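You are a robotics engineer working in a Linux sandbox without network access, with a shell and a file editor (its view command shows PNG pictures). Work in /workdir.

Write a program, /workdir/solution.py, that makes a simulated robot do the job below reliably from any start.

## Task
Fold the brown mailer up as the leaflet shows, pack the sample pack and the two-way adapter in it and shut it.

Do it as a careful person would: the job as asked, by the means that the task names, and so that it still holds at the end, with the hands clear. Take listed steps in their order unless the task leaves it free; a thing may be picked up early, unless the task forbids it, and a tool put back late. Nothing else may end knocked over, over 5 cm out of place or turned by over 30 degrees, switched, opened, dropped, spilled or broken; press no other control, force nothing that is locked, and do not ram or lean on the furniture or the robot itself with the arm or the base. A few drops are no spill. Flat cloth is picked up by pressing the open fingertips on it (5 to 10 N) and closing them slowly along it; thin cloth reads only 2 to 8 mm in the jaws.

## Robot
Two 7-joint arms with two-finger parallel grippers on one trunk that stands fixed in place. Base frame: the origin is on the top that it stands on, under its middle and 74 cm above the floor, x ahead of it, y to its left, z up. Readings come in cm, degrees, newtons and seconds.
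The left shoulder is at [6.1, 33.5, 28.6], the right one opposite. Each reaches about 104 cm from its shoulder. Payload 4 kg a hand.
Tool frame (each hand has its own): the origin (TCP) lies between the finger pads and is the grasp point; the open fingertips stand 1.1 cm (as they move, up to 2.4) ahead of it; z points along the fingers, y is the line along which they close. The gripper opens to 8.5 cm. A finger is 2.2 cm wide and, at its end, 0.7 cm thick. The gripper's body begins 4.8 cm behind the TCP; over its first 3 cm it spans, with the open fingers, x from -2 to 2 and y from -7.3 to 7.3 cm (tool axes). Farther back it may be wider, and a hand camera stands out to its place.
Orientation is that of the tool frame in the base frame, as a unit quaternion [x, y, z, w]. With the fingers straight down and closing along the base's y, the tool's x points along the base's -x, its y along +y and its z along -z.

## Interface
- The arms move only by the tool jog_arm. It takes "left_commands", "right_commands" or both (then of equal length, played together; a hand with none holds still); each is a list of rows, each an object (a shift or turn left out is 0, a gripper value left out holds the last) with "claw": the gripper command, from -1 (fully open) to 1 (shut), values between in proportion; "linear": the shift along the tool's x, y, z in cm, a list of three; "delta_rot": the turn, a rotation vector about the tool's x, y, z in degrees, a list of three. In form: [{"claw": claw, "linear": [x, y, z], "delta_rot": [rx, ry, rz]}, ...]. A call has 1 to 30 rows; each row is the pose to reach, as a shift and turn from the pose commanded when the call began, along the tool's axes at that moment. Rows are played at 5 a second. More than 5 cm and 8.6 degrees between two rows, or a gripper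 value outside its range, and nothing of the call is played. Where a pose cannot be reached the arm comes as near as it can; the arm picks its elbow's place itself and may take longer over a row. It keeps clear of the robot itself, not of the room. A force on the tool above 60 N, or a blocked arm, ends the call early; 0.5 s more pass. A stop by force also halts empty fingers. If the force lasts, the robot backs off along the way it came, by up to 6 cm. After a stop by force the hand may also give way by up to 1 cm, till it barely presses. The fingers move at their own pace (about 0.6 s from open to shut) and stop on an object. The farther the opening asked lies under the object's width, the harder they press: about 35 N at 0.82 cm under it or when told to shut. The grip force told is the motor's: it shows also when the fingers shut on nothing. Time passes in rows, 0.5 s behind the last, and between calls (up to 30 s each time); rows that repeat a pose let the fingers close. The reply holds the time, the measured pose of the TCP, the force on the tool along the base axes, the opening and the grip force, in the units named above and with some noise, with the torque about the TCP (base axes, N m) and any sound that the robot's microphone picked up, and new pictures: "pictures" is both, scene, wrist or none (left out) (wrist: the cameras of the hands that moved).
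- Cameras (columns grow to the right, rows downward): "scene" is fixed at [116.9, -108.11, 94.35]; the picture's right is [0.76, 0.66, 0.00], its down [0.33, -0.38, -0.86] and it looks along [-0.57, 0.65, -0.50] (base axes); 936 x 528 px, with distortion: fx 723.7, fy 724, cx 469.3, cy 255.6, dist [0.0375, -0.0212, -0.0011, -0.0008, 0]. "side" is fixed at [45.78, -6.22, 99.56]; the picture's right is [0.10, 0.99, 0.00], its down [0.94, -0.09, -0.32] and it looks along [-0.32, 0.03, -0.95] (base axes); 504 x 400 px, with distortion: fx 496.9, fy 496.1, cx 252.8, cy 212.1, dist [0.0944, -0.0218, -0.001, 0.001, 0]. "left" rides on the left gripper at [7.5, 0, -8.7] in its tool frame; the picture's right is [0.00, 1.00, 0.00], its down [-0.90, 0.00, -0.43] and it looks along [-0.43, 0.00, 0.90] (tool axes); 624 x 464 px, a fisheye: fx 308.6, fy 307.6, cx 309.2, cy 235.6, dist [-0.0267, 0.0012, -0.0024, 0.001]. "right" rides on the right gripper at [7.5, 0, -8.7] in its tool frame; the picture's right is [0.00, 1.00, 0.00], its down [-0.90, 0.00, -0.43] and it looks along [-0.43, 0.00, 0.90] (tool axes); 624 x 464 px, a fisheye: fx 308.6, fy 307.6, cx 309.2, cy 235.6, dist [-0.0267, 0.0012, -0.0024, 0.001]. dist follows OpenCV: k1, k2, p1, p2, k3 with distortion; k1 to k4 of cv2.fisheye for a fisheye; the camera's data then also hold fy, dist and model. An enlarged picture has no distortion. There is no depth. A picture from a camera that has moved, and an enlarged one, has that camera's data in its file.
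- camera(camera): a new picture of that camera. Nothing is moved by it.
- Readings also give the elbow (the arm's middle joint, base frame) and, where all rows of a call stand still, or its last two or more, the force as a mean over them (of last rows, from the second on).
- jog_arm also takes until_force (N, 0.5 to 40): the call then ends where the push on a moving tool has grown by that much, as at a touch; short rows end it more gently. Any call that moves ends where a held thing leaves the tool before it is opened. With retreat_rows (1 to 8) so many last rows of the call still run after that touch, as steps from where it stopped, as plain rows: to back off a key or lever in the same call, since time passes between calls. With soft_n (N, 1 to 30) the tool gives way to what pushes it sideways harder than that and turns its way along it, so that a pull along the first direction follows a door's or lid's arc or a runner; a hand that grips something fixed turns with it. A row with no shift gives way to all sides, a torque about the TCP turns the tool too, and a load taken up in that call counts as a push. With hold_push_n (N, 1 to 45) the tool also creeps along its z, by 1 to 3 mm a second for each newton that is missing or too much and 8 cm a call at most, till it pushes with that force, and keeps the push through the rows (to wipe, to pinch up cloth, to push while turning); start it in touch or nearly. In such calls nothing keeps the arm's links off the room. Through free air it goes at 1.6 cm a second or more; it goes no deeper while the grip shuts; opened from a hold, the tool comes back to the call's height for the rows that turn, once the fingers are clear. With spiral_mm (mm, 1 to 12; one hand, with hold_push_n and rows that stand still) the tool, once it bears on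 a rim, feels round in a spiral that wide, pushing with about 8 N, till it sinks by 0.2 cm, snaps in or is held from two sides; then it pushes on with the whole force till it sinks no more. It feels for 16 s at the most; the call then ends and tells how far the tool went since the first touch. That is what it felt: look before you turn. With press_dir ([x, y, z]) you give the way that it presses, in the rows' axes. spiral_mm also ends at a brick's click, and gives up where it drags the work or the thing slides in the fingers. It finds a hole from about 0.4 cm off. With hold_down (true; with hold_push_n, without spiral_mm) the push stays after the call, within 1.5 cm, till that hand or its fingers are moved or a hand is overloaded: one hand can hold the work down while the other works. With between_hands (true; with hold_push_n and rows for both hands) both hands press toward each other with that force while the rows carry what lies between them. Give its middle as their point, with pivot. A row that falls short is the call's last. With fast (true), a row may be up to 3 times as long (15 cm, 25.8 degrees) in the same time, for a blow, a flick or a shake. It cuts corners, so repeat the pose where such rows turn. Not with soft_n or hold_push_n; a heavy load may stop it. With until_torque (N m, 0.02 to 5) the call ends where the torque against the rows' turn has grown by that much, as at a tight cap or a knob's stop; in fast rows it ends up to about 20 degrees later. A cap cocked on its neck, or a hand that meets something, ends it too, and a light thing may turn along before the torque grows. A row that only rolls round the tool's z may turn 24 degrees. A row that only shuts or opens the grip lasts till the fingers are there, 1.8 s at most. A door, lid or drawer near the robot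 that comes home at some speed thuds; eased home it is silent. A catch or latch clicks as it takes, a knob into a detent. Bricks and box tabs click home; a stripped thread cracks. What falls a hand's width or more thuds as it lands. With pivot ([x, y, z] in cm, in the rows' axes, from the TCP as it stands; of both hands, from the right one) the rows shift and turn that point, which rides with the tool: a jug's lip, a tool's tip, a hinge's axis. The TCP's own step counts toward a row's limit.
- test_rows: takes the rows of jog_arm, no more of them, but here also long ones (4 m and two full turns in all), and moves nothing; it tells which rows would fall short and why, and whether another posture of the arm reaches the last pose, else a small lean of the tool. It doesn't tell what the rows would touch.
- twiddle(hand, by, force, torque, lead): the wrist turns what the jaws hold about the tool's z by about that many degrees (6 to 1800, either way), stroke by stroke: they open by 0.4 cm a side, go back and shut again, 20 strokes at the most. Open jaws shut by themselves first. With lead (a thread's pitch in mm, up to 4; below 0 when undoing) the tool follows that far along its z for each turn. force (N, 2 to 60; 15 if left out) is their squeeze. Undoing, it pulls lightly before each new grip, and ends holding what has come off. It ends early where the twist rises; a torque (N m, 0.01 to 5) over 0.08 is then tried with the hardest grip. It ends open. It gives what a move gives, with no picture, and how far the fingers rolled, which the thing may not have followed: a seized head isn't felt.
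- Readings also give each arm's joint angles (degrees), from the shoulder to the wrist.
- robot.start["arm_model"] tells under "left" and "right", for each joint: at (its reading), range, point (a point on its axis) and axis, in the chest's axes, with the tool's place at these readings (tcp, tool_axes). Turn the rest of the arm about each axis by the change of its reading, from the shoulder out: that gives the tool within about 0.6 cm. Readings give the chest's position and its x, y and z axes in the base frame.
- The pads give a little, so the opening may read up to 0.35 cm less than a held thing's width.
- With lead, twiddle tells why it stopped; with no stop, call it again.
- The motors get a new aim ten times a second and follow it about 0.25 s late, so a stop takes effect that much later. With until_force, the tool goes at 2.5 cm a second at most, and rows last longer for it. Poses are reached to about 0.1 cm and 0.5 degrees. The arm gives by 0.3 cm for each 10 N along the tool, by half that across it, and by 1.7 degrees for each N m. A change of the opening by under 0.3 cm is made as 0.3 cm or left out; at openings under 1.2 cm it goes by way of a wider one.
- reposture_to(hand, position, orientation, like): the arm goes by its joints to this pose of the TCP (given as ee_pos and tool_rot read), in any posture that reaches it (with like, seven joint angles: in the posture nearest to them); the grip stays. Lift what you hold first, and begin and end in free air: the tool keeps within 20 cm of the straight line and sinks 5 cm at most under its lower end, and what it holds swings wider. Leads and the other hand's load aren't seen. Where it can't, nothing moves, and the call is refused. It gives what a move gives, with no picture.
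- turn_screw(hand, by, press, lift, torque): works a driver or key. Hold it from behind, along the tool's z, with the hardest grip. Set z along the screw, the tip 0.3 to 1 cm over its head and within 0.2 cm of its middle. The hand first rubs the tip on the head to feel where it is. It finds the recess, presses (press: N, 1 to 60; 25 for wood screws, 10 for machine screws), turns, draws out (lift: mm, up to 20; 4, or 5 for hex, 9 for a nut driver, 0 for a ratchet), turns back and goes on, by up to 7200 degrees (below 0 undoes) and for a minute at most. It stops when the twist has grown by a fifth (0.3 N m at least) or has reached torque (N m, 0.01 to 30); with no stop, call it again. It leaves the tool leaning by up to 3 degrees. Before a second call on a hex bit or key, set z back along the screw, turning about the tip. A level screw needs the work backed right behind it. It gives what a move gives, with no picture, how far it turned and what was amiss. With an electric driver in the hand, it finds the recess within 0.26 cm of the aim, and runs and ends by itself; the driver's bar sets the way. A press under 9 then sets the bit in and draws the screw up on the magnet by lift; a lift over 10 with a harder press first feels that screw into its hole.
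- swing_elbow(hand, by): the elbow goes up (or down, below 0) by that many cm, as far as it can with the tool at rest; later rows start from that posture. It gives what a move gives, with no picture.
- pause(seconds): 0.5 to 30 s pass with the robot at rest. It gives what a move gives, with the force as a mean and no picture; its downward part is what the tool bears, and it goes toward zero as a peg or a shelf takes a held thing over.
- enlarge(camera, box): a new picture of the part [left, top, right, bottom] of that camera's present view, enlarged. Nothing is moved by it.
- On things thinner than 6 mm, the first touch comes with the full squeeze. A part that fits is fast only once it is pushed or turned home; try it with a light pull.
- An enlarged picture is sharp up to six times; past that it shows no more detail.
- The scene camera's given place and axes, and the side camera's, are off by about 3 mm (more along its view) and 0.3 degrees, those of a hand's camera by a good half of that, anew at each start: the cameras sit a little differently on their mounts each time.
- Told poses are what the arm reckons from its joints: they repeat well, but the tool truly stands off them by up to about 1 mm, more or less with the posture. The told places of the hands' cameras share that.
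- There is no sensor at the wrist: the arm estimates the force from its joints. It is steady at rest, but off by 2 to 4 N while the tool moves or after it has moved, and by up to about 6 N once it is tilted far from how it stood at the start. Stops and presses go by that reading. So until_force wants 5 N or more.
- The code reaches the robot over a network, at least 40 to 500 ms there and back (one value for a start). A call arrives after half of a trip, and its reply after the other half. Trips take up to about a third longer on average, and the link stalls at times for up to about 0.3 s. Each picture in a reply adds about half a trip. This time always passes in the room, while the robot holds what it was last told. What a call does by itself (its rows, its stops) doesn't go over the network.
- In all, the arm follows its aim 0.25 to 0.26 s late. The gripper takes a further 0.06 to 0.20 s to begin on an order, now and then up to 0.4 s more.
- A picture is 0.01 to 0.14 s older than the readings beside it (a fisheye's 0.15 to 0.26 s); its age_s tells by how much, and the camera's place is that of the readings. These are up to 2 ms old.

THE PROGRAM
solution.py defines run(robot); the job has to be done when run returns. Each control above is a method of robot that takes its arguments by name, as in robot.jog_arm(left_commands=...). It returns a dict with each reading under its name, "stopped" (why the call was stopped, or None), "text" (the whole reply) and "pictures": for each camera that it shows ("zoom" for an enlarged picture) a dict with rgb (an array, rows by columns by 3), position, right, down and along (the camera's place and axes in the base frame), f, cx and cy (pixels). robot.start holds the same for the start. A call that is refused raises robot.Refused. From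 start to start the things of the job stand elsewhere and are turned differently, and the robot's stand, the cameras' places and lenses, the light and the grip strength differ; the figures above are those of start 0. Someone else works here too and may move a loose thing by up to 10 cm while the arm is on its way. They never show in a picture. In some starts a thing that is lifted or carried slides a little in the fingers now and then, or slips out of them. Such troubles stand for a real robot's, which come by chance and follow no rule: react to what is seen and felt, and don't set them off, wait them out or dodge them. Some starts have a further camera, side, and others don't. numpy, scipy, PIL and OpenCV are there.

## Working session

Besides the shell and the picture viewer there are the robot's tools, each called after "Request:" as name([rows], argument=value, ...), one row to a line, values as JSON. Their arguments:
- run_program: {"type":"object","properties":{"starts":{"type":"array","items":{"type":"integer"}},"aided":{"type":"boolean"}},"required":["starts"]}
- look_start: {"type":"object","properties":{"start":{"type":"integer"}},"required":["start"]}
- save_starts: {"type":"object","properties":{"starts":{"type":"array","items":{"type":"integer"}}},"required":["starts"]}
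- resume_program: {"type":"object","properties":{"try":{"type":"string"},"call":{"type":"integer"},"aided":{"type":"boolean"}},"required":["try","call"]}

Start 0 reads:
clock: 0.0
left_ee_pos: [53.52, 9.34, 26.02]
left_tool_rot: [0.0, 1.0, 0.0, 0.0]
left_contact_force: [0.0, 0.0, 0.0]
left_wrist_torque: [0.0, 0.0, 0.0]
left_width: 8.52
left_grasp_force: 0.1
left_joint angles: [11.2, 35.3, -28.2, 70.1, 16.2, 78.4, 141.7]
left_elbow: [29.72, 28.91, 63.11]
right_ee_pos: [44.6, -31.04, 25.93]
right_tool_rot: [0.0, 1.0, 0.0, 0.0]
right_contact_force: [0.0, 0.0, 0.0]
right_wrist_torque: [0.0, 0.0, 0.0]
right_width: 8.52
right_grasp_force: 0.0
right_joint angles: [-47.8, 42.9, -90.1, 98.5, 43.2, 83.8, 132.0]
right_elbow: [24.1, -54.71, 59.81]
chest position: [0.01, -0.0, 28.58]
chest axes: [[1.0, 0.0004, 0.0], [-0.0004, 1.0, 0.0], [0.0, 0.0, 1.0]]
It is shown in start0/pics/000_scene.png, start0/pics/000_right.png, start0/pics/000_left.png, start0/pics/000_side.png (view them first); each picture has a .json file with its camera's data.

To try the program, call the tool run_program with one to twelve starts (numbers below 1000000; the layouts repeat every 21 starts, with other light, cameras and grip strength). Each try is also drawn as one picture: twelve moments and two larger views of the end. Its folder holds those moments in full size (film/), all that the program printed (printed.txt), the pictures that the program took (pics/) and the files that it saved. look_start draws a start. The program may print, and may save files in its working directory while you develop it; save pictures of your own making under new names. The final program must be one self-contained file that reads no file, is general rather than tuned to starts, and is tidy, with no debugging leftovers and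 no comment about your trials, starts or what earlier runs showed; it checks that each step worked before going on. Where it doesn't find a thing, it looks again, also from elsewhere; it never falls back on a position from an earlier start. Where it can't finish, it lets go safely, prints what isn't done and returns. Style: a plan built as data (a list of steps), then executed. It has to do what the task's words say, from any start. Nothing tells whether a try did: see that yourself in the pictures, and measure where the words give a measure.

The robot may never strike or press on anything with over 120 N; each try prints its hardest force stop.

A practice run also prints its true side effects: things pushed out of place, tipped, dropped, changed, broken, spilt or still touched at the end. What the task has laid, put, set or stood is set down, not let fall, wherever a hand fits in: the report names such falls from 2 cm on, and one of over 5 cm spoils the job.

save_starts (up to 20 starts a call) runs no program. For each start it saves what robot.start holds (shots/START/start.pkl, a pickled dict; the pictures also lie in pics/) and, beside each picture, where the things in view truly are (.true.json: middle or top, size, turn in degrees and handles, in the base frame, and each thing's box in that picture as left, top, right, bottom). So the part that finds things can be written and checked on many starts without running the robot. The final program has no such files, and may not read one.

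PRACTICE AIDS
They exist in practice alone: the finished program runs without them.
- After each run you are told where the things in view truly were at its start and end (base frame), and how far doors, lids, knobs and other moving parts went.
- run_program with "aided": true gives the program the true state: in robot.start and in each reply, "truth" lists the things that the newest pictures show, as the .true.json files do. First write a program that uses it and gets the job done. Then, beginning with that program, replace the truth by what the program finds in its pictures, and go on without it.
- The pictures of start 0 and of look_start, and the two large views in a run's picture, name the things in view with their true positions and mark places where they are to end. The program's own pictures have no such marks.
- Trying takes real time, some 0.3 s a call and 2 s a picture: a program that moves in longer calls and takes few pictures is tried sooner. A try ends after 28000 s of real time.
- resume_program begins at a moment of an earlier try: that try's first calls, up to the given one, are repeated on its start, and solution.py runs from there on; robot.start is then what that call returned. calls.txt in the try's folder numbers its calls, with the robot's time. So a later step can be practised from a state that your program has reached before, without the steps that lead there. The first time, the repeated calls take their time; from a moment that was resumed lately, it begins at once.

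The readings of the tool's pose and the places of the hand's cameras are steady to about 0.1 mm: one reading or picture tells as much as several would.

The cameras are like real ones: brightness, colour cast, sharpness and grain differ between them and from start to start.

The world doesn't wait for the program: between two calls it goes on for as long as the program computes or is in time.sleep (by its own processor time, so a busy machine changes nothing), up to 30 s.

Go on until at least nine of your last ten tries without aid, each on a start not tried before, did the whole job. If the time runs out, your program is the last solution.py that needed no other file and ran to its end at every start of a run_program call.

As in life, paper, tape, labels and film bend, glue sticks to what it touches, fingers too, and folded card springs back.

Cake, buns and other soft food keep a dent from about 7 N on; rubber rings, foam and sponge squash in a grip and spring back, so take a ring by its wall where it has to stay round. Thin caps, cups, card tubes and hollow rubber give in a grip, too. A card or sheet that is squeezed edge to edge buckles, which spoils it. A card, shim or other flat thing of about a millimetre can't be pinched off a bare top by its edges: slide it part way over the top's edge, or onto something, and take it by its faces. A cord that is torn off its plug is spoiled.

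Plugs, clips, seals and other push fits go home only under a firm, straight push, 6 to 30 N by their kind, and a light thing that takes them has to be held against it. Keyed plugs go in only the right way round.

```bash
cd /workdir; ls -laR . | head -50; cat start0/pics/*.json; nproc; free -g; python3 -V
```

```text
.:
total 16
drwxr-xr-x  4 agent agent 4096 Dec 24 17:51 .
drwxr-xr-x 22 root  root  4096 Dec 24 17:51 ..
drwxr-xr-x  2 agent agent 4096 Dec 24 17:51 pics
drwxr-xr-x  3 agent agent 4096 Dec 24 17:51 start0

./pics:
total 8
drwxr-xr-x 2 agent agent 4096 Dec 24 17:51 .
drwxr-xr-x 4 agent agent 4096 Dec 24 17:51 ..

./start0:
total 12
drwxr-xr-x 3 agent agent 4096 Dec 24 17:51 .
drwxr-xr-x 4 agent agent 4096 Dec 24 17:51 ..
drwxr-xr-x 2 agent agent 4096 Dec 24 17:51 pics

./start0/pics:
total 1784
drwxr-xr-x 2 agent agent   4096 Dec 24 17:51 .
drwxr-xr-x 3 agent agent   4096 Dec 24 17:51 ..
-rw-r--r-- 1 agent agent    267 Jan  1  1970 000_left.json
-rw-r--r-- 1 agent agent 390083 Jan  1  1970 000_left.png
-rw-r--r-- 1 agent agent    270 Jan  1  1970 000_right.json
-rw-r--r-- 1 agent agent 357590 Jan  1  1970 000_right.png
-rw-r--r-- 1 agent agent    276 Jan  1  1970 000_scene.json
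-rw-r--r-- 1 agent agent 775609 Jan  1  1970 000_scene.png
-rw-r--r-- 1 agent agent    270 Jan  1  1970 000_side.json
-rw-r--r-- 1 agent agent 266322 Jan  1  1970 000_side.png
{"position": [46.02, 9.36, 34.77], "right": [-0.0015, 1.0, -0.0018], "down": [0.9025, 0.0021, 0.4308], "along": [0.4308, -0.001, -0.9025], "f": 308.6, "cx": 309.2, "cy": 235.6, "fy": 307.6, "dist": [-0.0267, 0.0012, -0.0024, 0.001], "model": "fisheye", "age_s": 0.21}{"position": [37.17, -31.06, 34.65], "right": [-0.001, 1.0, -0.0009], "down": [0.9027, 0.0013, 0.4304], "along": [0.4304, -0.0004, -0.9027], "f": 308.6, "cx": 309.2, "cy": 235.6, "fy": 307.6, "dist": [-0.0267, 0.0012, -0.0024, 0.001], "model": "fisheye", "age_s": 0.165}{"position": [116.9, -108.11, 94.35], "right": [0.7555, 0.6552, 0.0], "down": [0.3292, -0.3796, -0.8646], "along": [-0.5665, 0.6532, -0.5024], "f": 723.7, "cx": 469.3, "cy": 255.6, "fy": 724.0, "dist": [0.0375, -0.0212, -0.0011, -0.0008, 0], "model": "radial", "age_s": 0.082}{"position": [45.78, -6.22, 99.56], "right": [0.0994, 0.995, 0.0], "down": [0.9418, -0.0941, -0.3227], "along": [-0.3211, 0.0321, -0.9465], "f": 496.9, "cx": 252.8, "cy": 212.1, "fy": 496.1, "dist": [0.0944, -0.0218, -0.001, 0.001, 0], "model": "radial", "age_s": 0.091}2
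               total        used        free      shared  buff/cache   available
Mem:               3           0           3           0           0           3
Swap:              0           0           0
Python 3.13.15
```

View /workdir/start0/pics/000_scene.png

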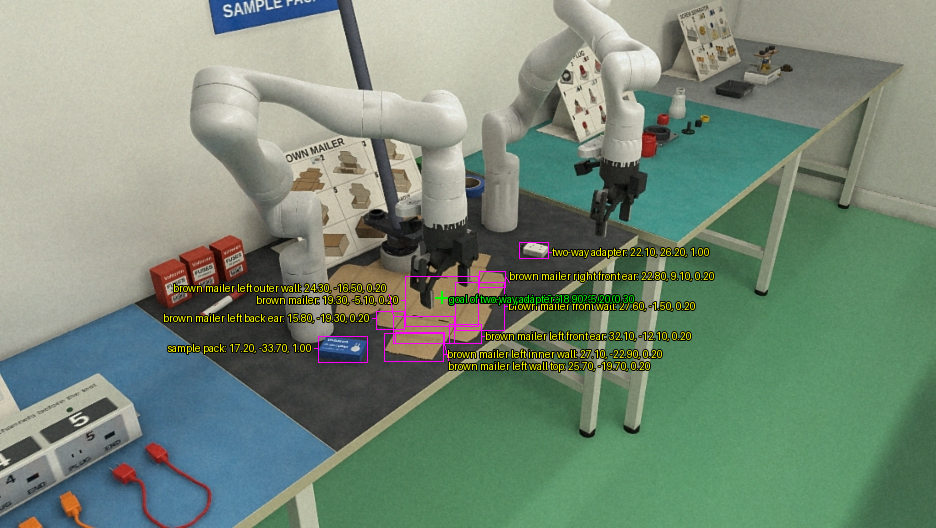

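View /workdir/start0/pics/000_right.png

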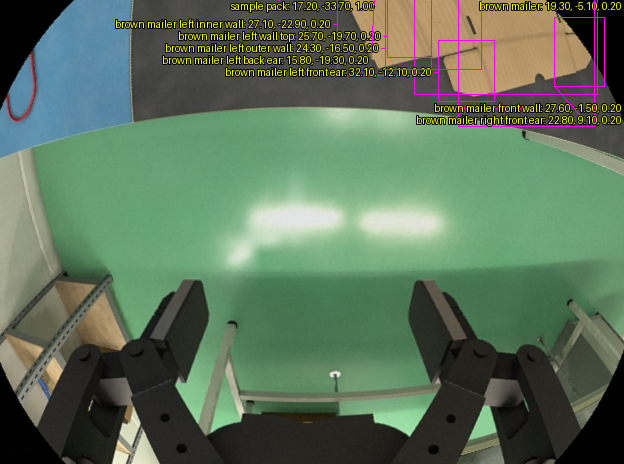

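View /workdir/start0/pics/000_left.png

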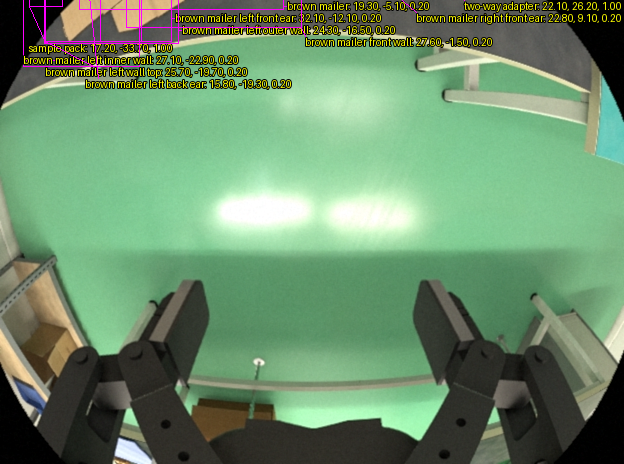

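View /workdir/start0/pics/000_side.png

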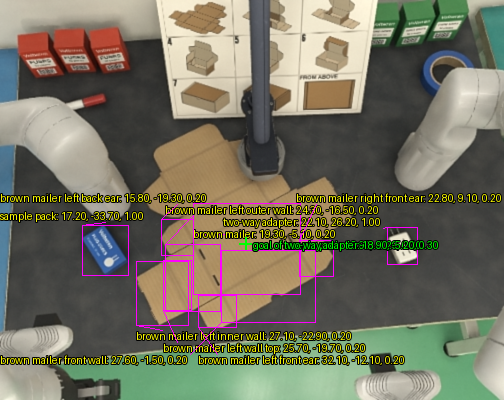

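Request:
save_starts(starts=[0,1,2,3,4,5,6,7,8,9,10,11,12,13,14,15,16,17,18,19])

```text
shots/0: start.pkl, pics/000_scene.true.json, pics/000_right.true.json, pics/000_left.true.json, pics/000_side.true.json
shots/1: start.pkl, pics/000_scene.true.json, pics/000_right.true.json, pics/000_left.true.json, pics/000_side.true.json
shots/2: start.pkl, pics/000_scene.true.json, pics/000_right.true.json, pics/000_left.true.json, pics/000_side.true.json
shots/3: start.pkl, pics/000_scene.true.json, pics/000_right.true.json, pics/000_left.true.json, pics/000_side.true.json
shots/4: start.pkl, pics/000_scene.true.json, pics/000_right.true.json, pics/000_left.true.json, pics/000_side.true.json
shots/5: start.pkl, pics/000_scene.true.json, pics/000_right.true.json, pics/000_left.true.json, pics/000_side.true.json
shots/6: start.pkl, pics/000_scene.true.json, pics/000_right.true.json, pics/000_left.true.json, pics/000_side.true.json
shots/7: start.pkl, pics/000_scene.true.json, pics/000_right.true.json, pics/000_left.true.json, pics/000_side.true.json
shots/8: start.pkl, pics/000_scene.true.json, pics/000_right.true.json, pics/000_left.true.json, pics/000_side.true.json
shots/9: start.pkl, pics/000_scene.true.json, pics/000_right.true.json, pics/000_left.true.json, pics/000_side.true.json
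shots/10: start.pkl, pics/000_scene.true.json, pics/000_right.true.json, pics/000_left.true.json, pics/000_side.true.json
shots/11: start.pkl, pics/000_scene.true.json, pics/000_right.true.json, pics/000_left.true.json, pics/000_side.true.json
shots/12: start.pkl, pics/000_scene.true.json, pics/000_right.true.json, pics/000_left.true.json, pics/000_side.true.json
shots/13: start.pkl, pics/000_scene.true.json, pics/000_right.true.json, pics/000_left.true.json, pics/000_side.true.json
shots/14: start.pkl, pics/000_scene.true.json, pics/000_right.true.json, pics/000_left.true.json, pics/000_side.true.json
shots/15: start.pkl, pics/000_scene.true.json, pics/000_right.true.json, pics/000_left.true.json, pics/000_side.true.json
shots/16: start.pkl, pics/000_scene.true.json, pics/000_right.true.json, pics/000_left.true.json, pics/000_side.true.json
shots/17: start.pkl, pics/000_scene.true.json, pics/000_right.true.json, pics/000_left.true.json, pics/000_side.true.json
shots/18: start.pkl, pics/000_scene.true.json, pics/000_right.true.json, pics/000_left.true.json, pics/000_side.true.json
shots/19: start.pkl, pics/000_scene.true.json, pics/000_right.true.json, pics/000_left.true.json, pics/000_side.true.json
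```

```bash
cd /workdir; ls shots/0 shots/0/pics; cat shots/0/pics/000_side.true.json; echo; cat shots/0/pics/000_scene.true.json; python3 -c "
import pickle
s=pickle.load(open('shots/0/start.pkl','rb'))
for k,v in s.items():
    if k=='pictures':
        for c,p in v.items(): print(c,{a:(b if a!='rgb' else b.shape) for a,b in p.items()})
    else: print(k,':',v)
"; pip list 2>/dev/null
```

```text
shots/0:
pics
start.pkl

shots/0/pics:
000_left.json
000_left.png
000_left.true.json
000_right.json
000_right.png
000_right.true.json
000_scene.json
000_scene.png
000_scene.true.json
000_side.json
000_side.png
000_side.true.json
{"time_s": 0.0, "things": [{"name": "brown mailer", "centre": [19.3, -5.1, 0.2], "size": [18.6, 11.8, 0.3], "yaw": 114.0, "tilt": 0, "foot_top_z": [0.0, 0.3], "box": [193, 203, 300, 294]}, {"name": "sample pack", "centre": [17.2, -33.7, 1.0], "size": [9.0, 5.0, 1.9], "yaw": 30.0, "tilt": 0, "foot_top_z": [0.0, 1.9], "box": [82, 225, 128, 275]}, {"name": "brown mailer inside", "top": [18.9, -5.2, 0.3], "size": [14.2, 9.1], "yaw": 114.0}, {"name": "two-way adapter", "centre": [22.1, 26.2, 1.0], "size": [7.2, 4.0, 1.9], "yaw": -167.0, "tilt": 0, "foot_top_z": [0.0, 1.9], "box": [387, 227, 417, 264]}, {"name": "brown mailer left inner wall", "centre": [27.1, -22.9, 0.2], "handles": [[28.0, -25.0, 0.2]], "moves": "turns", "axis": [-0.92, -0.4, 0.0], "pivot": [25.8, -20.0, 0.2], "now": 0.0, "shut_open": [90.0, 0.0], "box": [136, 261, 188, 325]}, {"name": "brown mailer left wall top", "centre": [25.7, -19.7, 0.2], "moves": "turns", "axis": [-0.92, -0.4, 0.0], "pivot": [25.6, -19.4, 0.2], "now": 0.0, "shut_open": [90.0, 0.0], "box": [163, 260, 191, 310]}, {"name": "brown mailer left front ear", "centre": [32.1, -12.1, 0.2], "handles": [[32.6, -14.2, 0.2]], "moves":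 "turns", "axis": [-0.92, -0.4, 0.0], "pivot": [31.3, -9.7, 0.2], "now": -0.0, "shut_open": [90.0, 0.0], "box": [198, 295, 236, 327]}, {"name": "brown mailer left outer wall", "centre": [24.3, -16.5, 0.2], "moves": "turns", "axis": [-0.92, -0.4, 0.0], "pivot": [23.0, -13.6, 0.2], "now": -0.0, "shut_open": [90.0, 0.0], "box": [165, 244, 220, 311]}, {"name": "brown mailer front wall", "centre": [27.6, -1.5, 0.2], "moves": "turns", "axis": [0.4, -0.92, 0.0], "pivot": [24.7, -2.7, 0.2], "now": 0.0, "shut_open": [90.0, 0.0], "box": [221, 250, 315, 322]}, {"name": "brown mailer right front ear", "centre": [22.8, 9.1, 0.2], "handles": [[21.6, 10.9, 0.2]], "moves": "turns", "axis": [0.92, 0.4, 0.0], "pivot": [24.0, 6.8, 0.2], "now": -0.0, "shut_open": [90.0, 0.0], "box": [299, 240, 333, 276]}, {"name": "brown mailer left back ear", "centre": [15.8, -19.3, 0.2], "handles": [[17.0, -21.0, 0.2]], "moves": "turns", "axis": [-0.92, -0.4, 0.0], "pivot": [14.5, -17.0, 0.2], "now": 0.0, "shut_open": [90.0, 0.0], "box": [161, 219, 193, 255]}]}
{"time_s": 0.0, "things": [{"name": "brown mailer", "centre": [19.3, -5.1, 0.2], "size": [18.6, 11.8, 0.3], "yaw": 114.0, "tilt": 0, "foot_top_z": [0.0, 0.3], "box": [405, 276, 478, 326]}, {"name": "sample pack", "centre": [17.2, -33.7, 1.0], "size": [9.0, 5.0, 1.9], "yaw": 30.0, "tilt": 0, "foot_top_z": [0.0, 1.9], "box": [318, 336, 367, 362]}, {"name": "brown mailer inside", "top": [18.9, -5.2, 0.3], "size": [14.2, 9.1], "yaw": 114.0}, {"name": "two-way adapter", "centre": [22.1, 26.2, 1.0], "size": [7.2, 4.0, 1.9], "yaw": -167.0, "tilt": 0, "foot_top_z": [0.0, 1.9], "box": [519, 242, 548, 258]}, {"name": "brown mailer left inner wall", "centre": [27.1, -22.9, 0.2], "handles": [[28.0, -25.0, 0.2]], "moves": "turns", "axis": [-0.92, -0.4, 0.0], "pivot":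 [25.8, -20.0, 0.2], "now": 0.0, "shut_open": [90.0, 0.0], "box": [384, 333, 443, 361]}, {"name": "brown mailer left wall top", "centre": [25.7, -19.7, 0.2], "moves": "turns", "axis": [-0.92, -0.4, 0.0], "pivot": [25.6, -19.4, 0.2], "now": 0.0, "shut_open": [90.0, 0.0], "box": [395, 332, 444, 343]}, {"name": "brown mailer left front ear", "centre": [32.1, -12.1, 0.2], "handles": [[32.6, -14.2, 0.2]], "moves": "turns", "axis": [-0.92, -0.4, 0.0], "pivot": [31.3, -9.7, 0.2], "now": -0.0, "shut_open": [90.0, 0.0], "box": [449, 324, 481, 343]}, {"name": "brown mailer left outer wall", "centre": [24.3, -16.5, 0.2], "moves": "turns", "axis": [-0.92, -0.4, 0.0], "pivot": [23.0, -13.6, 0.2], "now": -0.0, "shut_open": [90.0, 0.0], "box": [393, 316, 454, 343]}, {"name": "brown mailer front wall", "centre": [27.6, -1.5, 0.2], "moves": "turns", "axis": [0.4, -0.92, 0.0], "pivot": [24.7, -2.7, 0.2], "now": 0.0, "shut_open": [90.0, 0.0], "box": [455, 282, 504, 330]}, {"name": "brown mailer right front ear", "centre": [22.8, 9.1, 0.2], "handles": [[21.6, 10.9, 0.2]], "moves": "turns", "axis": [0.92, 0.4, 0.0], "pivot": [24.0, 6.8, 0.2], "now": -0.0, "shut_open": [90.0, 0.0], "box": [479, 271, 505, 287]}, {"name": "brown mailer left back ear", "centre": [15.8, -19.3, 0.2], "handles": [[17.0, -21.0, 0.2]], "moves": "turns", "axis": [-0.92, -0.4, 0.0], "pivot": [14.5, -17.0, 0.2], "now": 0.0, "shut_open": [90.0, 0.0], "box": [376, 311, 404, 329]}]}stopped : None
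text : clock: 0.0
left_ee_pos: [53.52, 9.34, 26.02]
left_tool_rot: [0.0, 1.0, 0.0, 0.0]
left_contact_force: [0.0, 0.0, 0.0]
left_wrist_torque: [0.0, 0.0, 0.0]
left_width: 8.52
left_grasp_force: 0.1
left_joint angles: [11.2, 35.3, -28.2, 70.1, 16.2, 78.4, 141.7]
left_elbow: [29.72, 28.91, 63.11]
right_ee_pos: [44.6, -31.04, 25.93]
right_tool_rot: [0.0, 1.0, 0.0, 0.0]
right_contact_force: [0.0, 0.0, 0.0]
right_wrist_torque: [0.0, 0.0, 0.0]
right_width: 8.52
right_grasp_force: 0.0
right_joint angles: [-47.8, 42.9, -90.1, 98.5, 43.2, 83.8, 132.0]
right_elbow: [24.1, -54.71, 59.81]
chest position: [0.01, -0.0, 28.58]
chest axes: [[1.0, 0.0004, 0.0], [-0.0004, 1.0, 0.0], [0.0, 0.0, 1.0]]
clock : 0.0
left_ee_pos : [53.52, 9.34, 26.02]
left_tool_rot : [0.0, 1.0, 0.0, 0.0]
left_contact_force : [0.0, 0.0, 0.0]
left_wrist_torque : [0.0, 0.0, 0.0]
left_width : 8.52
left_grasp_force : 0.1
left_joint angles : [11.2, 35.3, -28.2, 70.1, 16.2, 78.4, 141.7]
left_elbow : [29.72, 28.91, 63.11]
right_ee_pos : [44.6, -31.04, 25.93]
right_tool_rot : [0.0, 1.0, 0.0, 0.0]
right_contact_force : [0.0, 0.0, 0.0]
right_wrist_torque : [0.0, 0.0, 0.0]
right_width : 8.52
right_grasp_force : 0.0
right_joint angles : [-47.8, 42.9, -90.1, 98.5, 43.2, 83.8, 132.0]
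right_elbow : [24.1, -54.71, 59.81]
chest position : [0.01, -0.0, 28.58]
chest axes : [[1.0, 0.0004, 0.0], [-0.0004, 1.0, 0.0], [0.0, 0.0, 1.0]]
scene {'position': array([ 116.9 , -108.11,   94.35]), 'right': array([0.7555, 0.6552, 0.    ]), 'down': array([ 0.3292, -0.3796, -0.8646]), 'along': array([-0.5665,  0.6532, -0.5024]), 'f': 723.7, 'cx': 469.3, 'cy': 255.6, 'fy': 724.0, 'dist': array([ 0.0375, -0.0212, -0.0011, -0.0008,  0.    ]), 'model': 'radial', 'age_s': 0.082, 'rgb': (528, 936, 3)}
right {'position': array([ 37.17, -31.06,  34.65]), 'right': array([-1.e-03,  1.e+00, -9.e-04]), 'down': array([0.9027, 0.0013, 0.4304]), 'along': array([ 4.304e-01, -4.000e-04, -9.027e-01]), 'f': 308.6, 'cx': 309.2, 'cy': 235.6, 'fy': 307.6, 'dist': array([-0.0267,  0.0012, -0.0024,  0.001 ]), 'model': 'fisheye', 'age_s': 0.165, 'rgb': (464, 624, 3)}
left {'position': array([46.02,  9.36, 34.77]), 'right': array([-0.0015,  1.    , -0.0018]), 'down': array([0.9025, 0.0021, 0.4308]), 'along': array([ 0.4308, -0.001 , -0.9025]), 'f': 308.6, 'cx': 309.2, 'cy': 235.6, 'fy': 307.6, 'dist': array([-0.0267,  0.0012, -0.0024,  0.001 ]), 'model': 'fisheye', 'age_s': 0.21, 'rgb': (464, 624, 3)}
side {'position': array([45.78, -6.22, 99.56]), 'right': array([0.0994, 0.995 , 0.    ]), 'down': array([ 0.9418, -0.0941, -0.3227]), 'along': array([-0.3211,  0.0321, -0.9465]), 'f': 496.9, 'cx': 252.8, 'cy': 212.1, 'fy': 496.1, 'dist': array([ 0.0944, -0.0218, -0.001 ,  0.001 ,  0.    ]), 'model': 'radial', 'age_s': 0.091, 'rgb': (400, 504, 3)}
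arm_model : {'left': {'at': [11.23, 35.26, -28.24, 70.09, 16.2, 78.43, 141.75], 'range': [[-175.0, 175.0], [-126.0, 126.0], [-175.0, 175.0], [2.0, 145.0], [-175.0, 175.0], [-117.0, 117.0], [-175.0, 175.0]], 'point': [[6.0, 33.0, -12.83], [6.1, 33.53, 0.0], [18.14, 31.79, 17.18], [29.7, 28.92, 34.53], [45.39, 15.77, 30.54], [53.53, 9.34, 28.42], [53.53, 9.32, 11.67]], 'axis': [[0.0, 0.0, -1.0], [0.1948, 0.9808, 0.0], [0.5663, -0.1125, 0.8165], [0.5506, 0.7888, -0.2732], [0.7695, -0.6064, -0.2002], [0.619, 0.7854, 0.0001], [0.0004, -0.0002, -1.0]], 'slides': [False, False, False, False, False, False, False], 'tcp': [53.54, 9.32, -2.54], 'tool_axes': [[-1.0, -0.0002, -0.0004], [-0.0002, 1.0, -0.0002], [0.0004, -0.0002, -1.0]]}, 'right': {'at': [-47.85, 42.89, -90.07, 98.53, 43.2, 83.77, 131.97], 'range': [[-175.0, 175.0], [-126.0, 126.0], [-175.0, 175.0], [2.0, 145.0], [-175.0, 175.0], [-117.0, 117.0], [-175.0, 175.0]], 'point': [[6.0, -33.0, -12.83], [5.6, -33.36, 0.0], [14.74, -44.4, 15.42], [24.03, -54.67, 31.26], [37.58, -38.92, 29.45], [44.61, -31.08, 28.31], [44.6, -31.06, 11.57]], 'axis': [[0.0, 0.0, 1.0], [0.7414, 0.6711, 0.0], [-0.4568, 0.5046, -0.7327], [-0.4926, 0.5423, 0.6806], [-0.6648, -0.7392, 0.1078], [-0.7435, 0.6687, 0.0001], [-0.0005, -0.0006, 1.0]], 'slides': [False, False, False, False, False, False, False], 'tcp': [44.61, -31.05, -2.64], 'tool_axes': [[-1.0, 0.0, -0.0005], [0.0, 1.0, 0.0006], [0.0005, 0.0006, -1.0]]}}
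```

```bash
cd /workdir; python3 -c "
import pickle,json,glob
for i in range(20):
    s=pickle.load(open(f'shots/{i}/start.pkl','rb'))
    th={}
    for f in glob.glob(f'shots/{i}/pics/*.true.json'):
        for t in json.load(open(f))['things']: th[t['name']]=t
    print(i, list(s['pictures']), s['left_ee_pos'], s['right_ee_pos'], s['chest position'], s['arm_model']['left']['point'][0], s['pictures']['scene']['position'], s['pictures'].get('side',{}).get('position'))
    for n,t in th.items():
        if 'size' in t: print('    ',n,t.get('centre',t.get('top')),t['size'],t['yaw'])
    print('    ',[n[13:] for n,t in th.items() if 'size' not in t])
"; python3 -c "import numpy,scipy,cv2,PIL;print(numpy.__version__,scipy.__version__,cv2.__version__,PIL.__version__)"; python3 -c "import matplotlib" ; python3 -c "import mujoco"; which gcc g++
```

```text
0 ['scene', 'right', 'left', 'side'] [53.52, 9.34, 26.02] [44.6, -31.04, 25.93] [0.01, -0.0, 28.58] [6.0, 33.0, -12.83] [ 116.9  -108.11   94.35] [45.78 -6.22 99.56]
     brown mailer [19.3, -5.1, 0.2] [18.6, 11.8, 0.3] 114.0
     sample pack [17.2, -33.7, 1.0] [9.0, 5.0, 1.9] 30.0
     brown mailer inside [18.9, -5.2, 0.3] [14.2, 9.1] 114.0
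     two-way adapter [22.1, 26.2, 1.0] [7.2, 4.0, 1.9] -167.0
     ['left inner wall', 'left wall top', 'left front ear', 'left outer wall', 'front wall', 'right front ear', 'left back ear']
1 ['scene', 'right', 'left', 'side'] [54.87, 46.72, 24.22] [45.91, -2.58, 24.28] [0.01, 0.0, 28.58] [6.0, 33.0, -12.83] [ 59.81 -38.85  88.01] [ 34.69  13.71 110.93]
     brown mailer [23.4, 5.0, 0.2] [18.6, 11.8, 0.3] 103.0
     sample pack [2.4, -20.2, 1.0] [9.0, 5.0, 1.9] -86.0
     brown mailer inside [23.0, 4.9, 0.3] [14.2, 9.1] 103.0
     two-way adapter [16.7, 35.3, 1.0] [7.2, 4.0, 1.9] 62.0
     ['left front ear', 'front wall', 'left outer wall', 'left wall top', 'left inner wall', 'right front ear', 'left back ear', 'back wall', 'right outer wall', 'right wall top', 'right inner wall', 'right back ear']
2 ['scene', 'right', 'left', 'side'] [45.69, 47.55, 33.78] [37.4, -4.03, 29.86] [0.0, -0.0, 28.58] [6.0, 33.0, -12.83] [ 87.51 -82.42  80.16] [ 63.21  17.1  138.8 ]
     brown mailer [24.1, 10.6, 0.2] [18.6, 11.8, 0.3] 93.0
     sample pack [25.6, -25.4, 1.0] [9.0, 5.0, 1.9] 106.0
     brown mailer inside [23.7, 10.6, 0.3] [14.2, 9.1] 93.0
     two-way adapter [27.3, 41.7, 1.0] [7.2, 4.0, 1.9] 15.0
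     ['left front ear', 'left wall top', 'left outer wall', 'left inner wall', 'front wall', 'left back ear', 'back wall', 'right front ear', 'right outer wall', 'left lid wing', 'right inner wall']
3 ['scene', 'right', 'left', 'side'] [45.21, 8.43, 29.69] [47.81, -25.85, 33.71] [-0.01, -0.02, 28.57] [6.0, 33.0, -12.83] [67.94 58.8  59.88] [ 42.22 -11.69 101.59]
     brown mailer [18.3, -4.1, 0.2] [18.6, 11.8, 0.3] 56.0
     sample pack [23.7, -30.0, 1.0] [9.0, 5.0, 1.9] 92.0
     brown mailer inside [18.0, -3.9, 0.3] [14.2, 9.1] 56.0
     two-way adapter [20.6, 29.5, 1.0] [7.2, 4.0, 1.9] 39.0
     ['right front ear', 'right inner wall', 'right wall top', 'right outer wall', 'front wall', 'right back ear', 'left front ear']
4 ['scene', 'right', 'left', 'side'] [44.71, 51.23, 34.14] [45.78, -4.52, 25.31] [-0.0, -0.0, 28.6] [6.0, 33.0, -12.83] [ 65.12 -49.87  65.02] [ 38.92   9.11 106.31]
     brown mailer [30.2, 6.9, 0.2] [18.6, 11.8, 0.3] 79.0
     sample pack [3.9, -17.0, 1.0] [9.0, 5.0, 1.9] -143.0
     brown mailer inside [29.8, 7.0, 0.3] [14.2, 9.1] 79.0
     two-way adapter [26.8, 44.1, 1.0] [7.2, 4.0, 1.9] -84.0
     ['left front ear', 'front wall', 'left outer wall', 'left wall top', 'left inner wall', 'right front ear', 'left back ear', 'right outer wall', 'back wall', 'right wall top', 'right inner wall', 'right back ear']
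5 ['scene', 'right', 'left', 'side'] [46.37, 47.32, 30.96] [45.2, -8.42, 27.03] [0.0, -0.01, 28.57] [6.0, 33.0, -12.83] [ 107.52 -106.4   115.18] [ 38.72  16.24 112.44]
     brown mailer [22.9, 9.8, 0.2] [18.6, 11.8, 0.3] 96.0
     sample pack [18.3, -32.8, 1.0] [9.0, 5.0, 1.9] -106.0
     brown mailer inside [22.5, 9.8, 0.3] [14.2, 9.1] 96.0
     two-way adapter [24.3, 39.9, 1.0] [7.2, 4.0, 1.9] 58.0
     ['left front ear', 'left inner wall', 'left wall top', 'left outer wall', 'front wall', 'left back ear', 'right front ear', 'right inner wall', 'back wall']
6 ['scene', 'right', 'left', 'side'] [49.38, 59.91, 24.68] [37.6, 0.16, 31.68] [0.02, -0.01, 28.58] [6.0, 33.0, -12.83] [ 56.66 -55.62  71.04] [ 52.91  30.79 146.  ]
     brown mailer [15.5, 6.4, 0.2] [18.6, 11.8, 0.3] 88.0
     sample pack [1.1, -20.9, 1.0] [9.0, 5.0, 1.9] -21.0
     brown mailer inside [15.1, 6.4, 0.3] [14.2, 9.1] 88.0
     two-way adapter [22.2, 32.4, 1.0] [7.2, 4.0, 1.9] -163.0
     ['front wall', 'left front ear', 'right front ear', 'left outer wall', 'left wall top', 'left inner wall', 'right outer wall', 'right wall top', 'back wall', 'left back ear']
7 ['scene', 'right', 'left', 'side'] [40.71, 21.42, 33.8] [44.62, -11.37, 27.29] [0.0, 0.01, 28.57] [6.0, 33.0, -12.83] [ 73.55 -47.17  81.69] [ 56.66  15.74 103.2 ]
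     brown mailer [29.7, 3.4, 0.2] [18.6, 11.8, 0.3] 110.0
     sample pack [23.3, -31.4, 1.0] [9.0, 5.0, 1.9] 114.0
     brown mailer inside [29.4, 3.3, 0.3] [14.2, 9.1] 110.0
     two-way adapter [34.3, 31.8, 1.0] [7.2, 4.0, 1.9] 147.0
     ['left front ear', 'left inner wall', 'left wall top', 'left outer wall', 'front wall', 'left back ear', 'right front ear', 'right outer wall', 'back wall', 'right wall top', 'right inner wall', 'left lid wing']
8 ['scene', 'right', 'left', 'side'] [44.64, 10.86, 26.43] [45.64, -29.51, 25.27] [0.01, 0.01, 28.57] [6.0, 33.0, -12.83] [120.51  86.55 106.17] [ 33.34  11.26 102.08]
     brown mailer [23.0, -5.2, 0.2] [18.6, 11.8, 0.3] 66.0
     sample pack [26.2, -29.9, 1.0] [9.0, 5.0, 1.9] 112.0
     brown mailer inside [22.6, -5.0, 0.3] [14.2, 9.1] 66.0
     two-way adapter [16.3, 23.8, 1.0] [7.2, 4.0, 1.9] -3.0
     ['right front ear', 'right inner wall', 'right wall top', 'right outer wall', 'left front ear', 'front wall', 'right back ear', 'left outer wall', 'left wall top', 'left inner wall', 'back wall', 'right lid wing']
9 ['scene', 'right', 'left', 'side'] [42.3, 18.06, 26.67] [40.64, -21.47, 28.87] [-0.0, -0.01, 28.59] [6.0, 33.0, -12.83] [50.57 64.64 57.94] [44.96 -1.58 98.06]
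     brown mailer [26.1, -1.2, 0.2] [18.6, 11.8, 0.3] 113.0
     sample pack [17.8, -30.6, 1.0] [9.0, 5.0, 1.9] 97.0
     brown mailer inside [25.7, -1.4, 0.3] [14.2, 9.1] 113.0
     two-way adapter [20.4, 25.7, 1.0] [7.2, 4.0, 1.9] -62.0
     ['left inner wall', 'right front ear', 'left wall top', 'left outer wall', 'left front ear', 'front wall', 'left back ear', 'right outer wall', 'right wall top', 'right inner wall', 'left lid wing', 'back wall']
10 ['scene', 'right', 'left', 'side'] [46.55, 27.94, 28.5] [36.6, -8.68, 34.16] [0.01, 0.0, 28.58] [6.0, 33.0, -12.83] [ 69.92 -66.26 115.32] [ 54.64   8.93 103.99]
     brown mailer [20.3, 2.2, 0.2] [18.6, 11.8, 0.3] 79.0
     sample pack [23.6, -37.1, 1.0] [9.0, 5.0, 1.9] -173.0
     brown mailer inside [19.9, 2.2, 0.3] [14.2, 9.1] 79.0
     two-way adapter [21.4, 38.8, 1.0] [7.2, 4.0, 1.9] -174.0
     ['left front ear', 'front wall', 'right front ear', 'right inner wall', 'right wall top', 'left outer wall', 'left wall top', 'right outer wall', 'left inner wall', 'left back ear', 'back wall']
11 ['scene', 'right', 'left', 'side'] [45.19, 30.17, 27.79] [37.16, -5.91, 30.17] [-0.0, 0.0, 28.58] [6.0, 33.0, -12.83] [ 86.64 -83.12  90.92] [ 53.07  10.46 104.59]
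     brown mailer [19.4, 7.9, 0.2] [18.6, 11.8, 0.3] 85.0
     sample pack [19.5, -40.5, 1.0] [9.0, 5.0, 1.9] 122.0
     brown mailer inside [19.0, 7.9, 0.3] [14.2, 9.1] 85.0
     two-way adapter [22.9, 39.0, 1.0] [7.2, 4.0, 1.9] 111.0
     ['left front ear', 'front wall', 'right front ear', 'left outer wall', 'left wall top', 'left inner wall', 'right inner wall', 'right wall top', 'right outer wall', 'left back ear', 'back wall', 'right back ear']
12 ['scene', 'right', 'left', 'side'] [47.96, 58.01, 23.55] [37.01, 6.89, 32.97] [-0.0, 0.01, 28.57] [6.0, 33.0, -12.83] [-26.64 -38.03  92.37] [-24.83   7.82 146.35]
     brown mailer [9.7, 15.8, 0.2] [18.6, 11.8, 0.3] -98.0
     sample pack [23.1, 41.3, 1.0] [9.0, 5.0, 1.9] 149.0
     brown mailer inside [10.1, 15.7, 0.3] [14.2, 9.1] -98.0
     two-way adapter [19.3, -28.5, 1.0] [7.2, 4.0, 1.9] 157.0
     fuse carton [58.0, 41.0, 4.5] [6.2, 4.5, 9.0] -85.0
     marker pen [47.0, 50.0, 0.9] [13.5, 2.0, 1.8] -78.0
     leaflet [51.9, 10.2, 13.3] [42.0, 19.3, 26.5] -92.0
     ['tuck flap', 'lid', 'right lid wing', 'left lid wing', 'back wall', 'right back ear', 'left back ear']
13 ['scene', 'right', 'left', 'side'] [43.43, 15.13, 24.44] [48.04, -25.42, 23.67] [-0.0, -0.01, 28.59] [6.0, 33.0, -12.83] [47.73 64.24 61.43] [ 32.39 -14.9   99.03]
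     brown mailer [23.5, -3.8, 0.2] [18.6, 11.8, 0.3] 87.0
     sample pack [0.7, -21.6, 1.0] [9.0, 5.0, 1.9] -39.0
     brown mailer inside [23.1, -3.8, 0.3] [14.2, 9.1] 87.0
     two-way adapter [13.0, 21.1, 1.0] [7.2, 4.0, 1.9] 81.0
     ['right front ear', 'left front ear', 'right inner wall', 'right wall top', 'right outer wall', 'front wall', 'left inner wall', 'left wall top', 'left outer wall', 'right back ear', 'back wall', 'left back ear']
14 ['scene', 'right', 'left', 'side'] [54.15, 4.22, 33.47] [52.75, -39.45, 28.26] [-0.01, -0.0, 28.59] [6.0, 33.0, -12.83] [54.04 67.66 61.42] [ 31.79   0.18 108.9 ]
     brown mailer [20.8, -4.5, 0.2] [18.6, 11.8, 0.3] 120.0
     sample pack [28.3, -33.3, 1.0] [9.0, 5.0, 1.9] -31.0
     brown mailer inside [20.4, -4.7, 0.3] [14.2, 9.1] 120.0
     two-way adapter [6.8, 22.9, 1.0] [7.2, 4.0, 1.9] -138.0
     ['left inner wall', 'left front ear', 'front wall', 'left wall top']
15 ['scene', 'right', 'left', 'side'] [37.17, -5.97, 32.21] [45.82, -61.78, 31.13] [-0.01, -0.01, 28.59] [6.0, 33.0, -12.83] [72.93 42.12 75.11] [ 18.38 -10.94 118.38]
     brown mailer [16.7, -12.4, 0.2] [18.6, 11.8, 0.3] 65.0
     sample pack [20.9, -39.9, 1.0] [9.0, 5.0, 1.9] 133.0
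     brown mailer inside [16.4, -12.3, 0.3] [14.2, 9.1] 65.0
     two-way adapter [0.3, 23.7, 1.0] [7.2, 4.0, 1.9] 88.0
     ['right front ear', 'right wall top', 'right outer wall', 'front wall', 'right inner wall', 'right back ear', 'left front ear', 'back wall', 'left outer wall']
16 ['scene', 'right', 'left', 'side'] [41.76, 19.26, 27.31] [46.74, -27.82, 28.68] [-0.01, -0.01, 28.58] [6.0, 33.0, -12.83] [ 54.75 -70.59  65.3 ] [ 41.79 -13.25 105.25]
     brown mailer [17.5, -1.7, 0.2] [18.6, 11.8, 0.3] 128.0
     sample pack [18.4, -30.3, 1.0] [9.0, 5.0, 1.9] 105.0
     brown mailer inside [17.2, -1.9, 0.3] [14.2, 9.1] 128.0
     two-way adapter [24.1, 29.3, 1.0] [7.2, 4.0, 1.9] -161.0
     ['left inner wall', 'front wall', 'left wall top', 'right front ear', 'left front ear', 'left outer wall', 'left back ear', 'right outer wall', 'right wall top']
17 ['scene', 'right', 'left', 'side'] [36.81, 8.14, 33.35] [44.72, -30.88, 32.97] [-0.0, 0.0, 28.59] [6.0, 33.0, -12.83] [55.09 44.65 82.88] [ 30.24  -5.98 105.95]
     brown mailer [18.4, -5.1, 0.2] [18.6, 11.8, 0.3] 123.0
     sample pack [26.8, -31.6, 1.0] [9.0, 5.0, 1.9] -20.0
     brown mailer inside [18.0, -5.4, 0.3] [14.2, 9.1] 123.0
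     two-way adapter [26.2, 23.5, 1.0] [7.2, 4.0, 1.9] -91.0
     ['front wall', 'right front ear', 'left inner wall', 'left front ear', 'left wall top', 'left outer wall', 'right outer wall', 'right wall top', 'right inner wall', 'left back ear']
18 ['scene', 'right', 'left', 'side'] [44.5, 49.71, 25.54] [37.65, 1.26, 29.82] [0.0, -0.01, 28.58] [6.0, 33.0, -12.83] [ 59.85 -44.61  69.78] [ 44.53  33.   140.2 ]
     brown mailer [13.9, 12.7, 0.2] [18.6, 11.8, 0.3] 106.0
     sample pack [9.3, -15.4, 1.0] [9.0, 5.0, 1.9] 31.0
     brown mailer inside [13.6, 12.6, 0.3] [14.2, 9.1] 106.0
     two-way adapter [-0.8, 46.9, 1.0] [7.2, 4.0, 1.9] -67.0
     ['left front ear', 'left wall top', 'left inner wall', 'left outer wall', 'front wall', 'left back ear', 'right front ear', 'back wall']
19 ['scene', 'right', 'left', 'side'] [42.63, 40.42, 25.91] [37.57, 0.17, 27.56] [0.01, 0.01, 28.6] [6.0, 33.0, -12.83] [ 59.72 -41.26  79.57] [ 34.95  13.8  102.68]
     brown mailer [21.0, 13.6, 0.2] [18.6, 11.8, 0.3] 124.0
     sample pack [21.2, -22.6, 1.0] [9.0, 5.0, 1.9] -155.0
     brown mailer inside [20.7, 13.4, 0.3] [14.2, 9.1] 124.0
     two-way adapter [31.3, 32.3, 1.0] [7.2, 4.0, 1.9] 101.0
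     ['left inner wall', 'left wall top', 'left front ear', 'left outer wall', 'left back ear', 'front wall', 'right front ear', 'back wall', 'left lid wing', 'right outer wall', 'lid', 'right wall top']
2.3.5 1.16.1 4.12.0 12.3.0Traceback (most recent call last):
  File "<string>", line 1, in <module>
    import matplotlib
ModuleNotFoundError: No module named 'matplotlib'
which: no gcc in (/usr/local/sbin:/usr/local/bin:/usr/sbin:/usr/bin:/sbin:/bin)
which: no g++ in (/usr/local/sbin:/usr/local/bin:/usr/sbin:/usr/bin:/sbin:/bin)
```

```bash
cd /workdir; python3 -c "
from PIL import Image
import numpy as np
for c,w,h,n in (('side',504,400,4),('scene',936,528,2)):
  for k in range(0,20,12 if c=='side' else 6):
    ids=list(range(k,min(20,k+(12 if c=='side' else 6))))
    M=Image.new('RGB',(w*n,h*3))
    for j,i in enumerate(ids):
        M.paste(Image.open(f'shots/{i}/pics/000_{c}.png'),((j%n)*w,(j//n)*h))
    M.save(f'pics/m_{c}_{k}.png')
"; ls pics
```

```text
m_scene_0.png
m_scene_12.png
m_scene_18.png
m_scene_6.png
m_side_0.png
m_side_12.png
```

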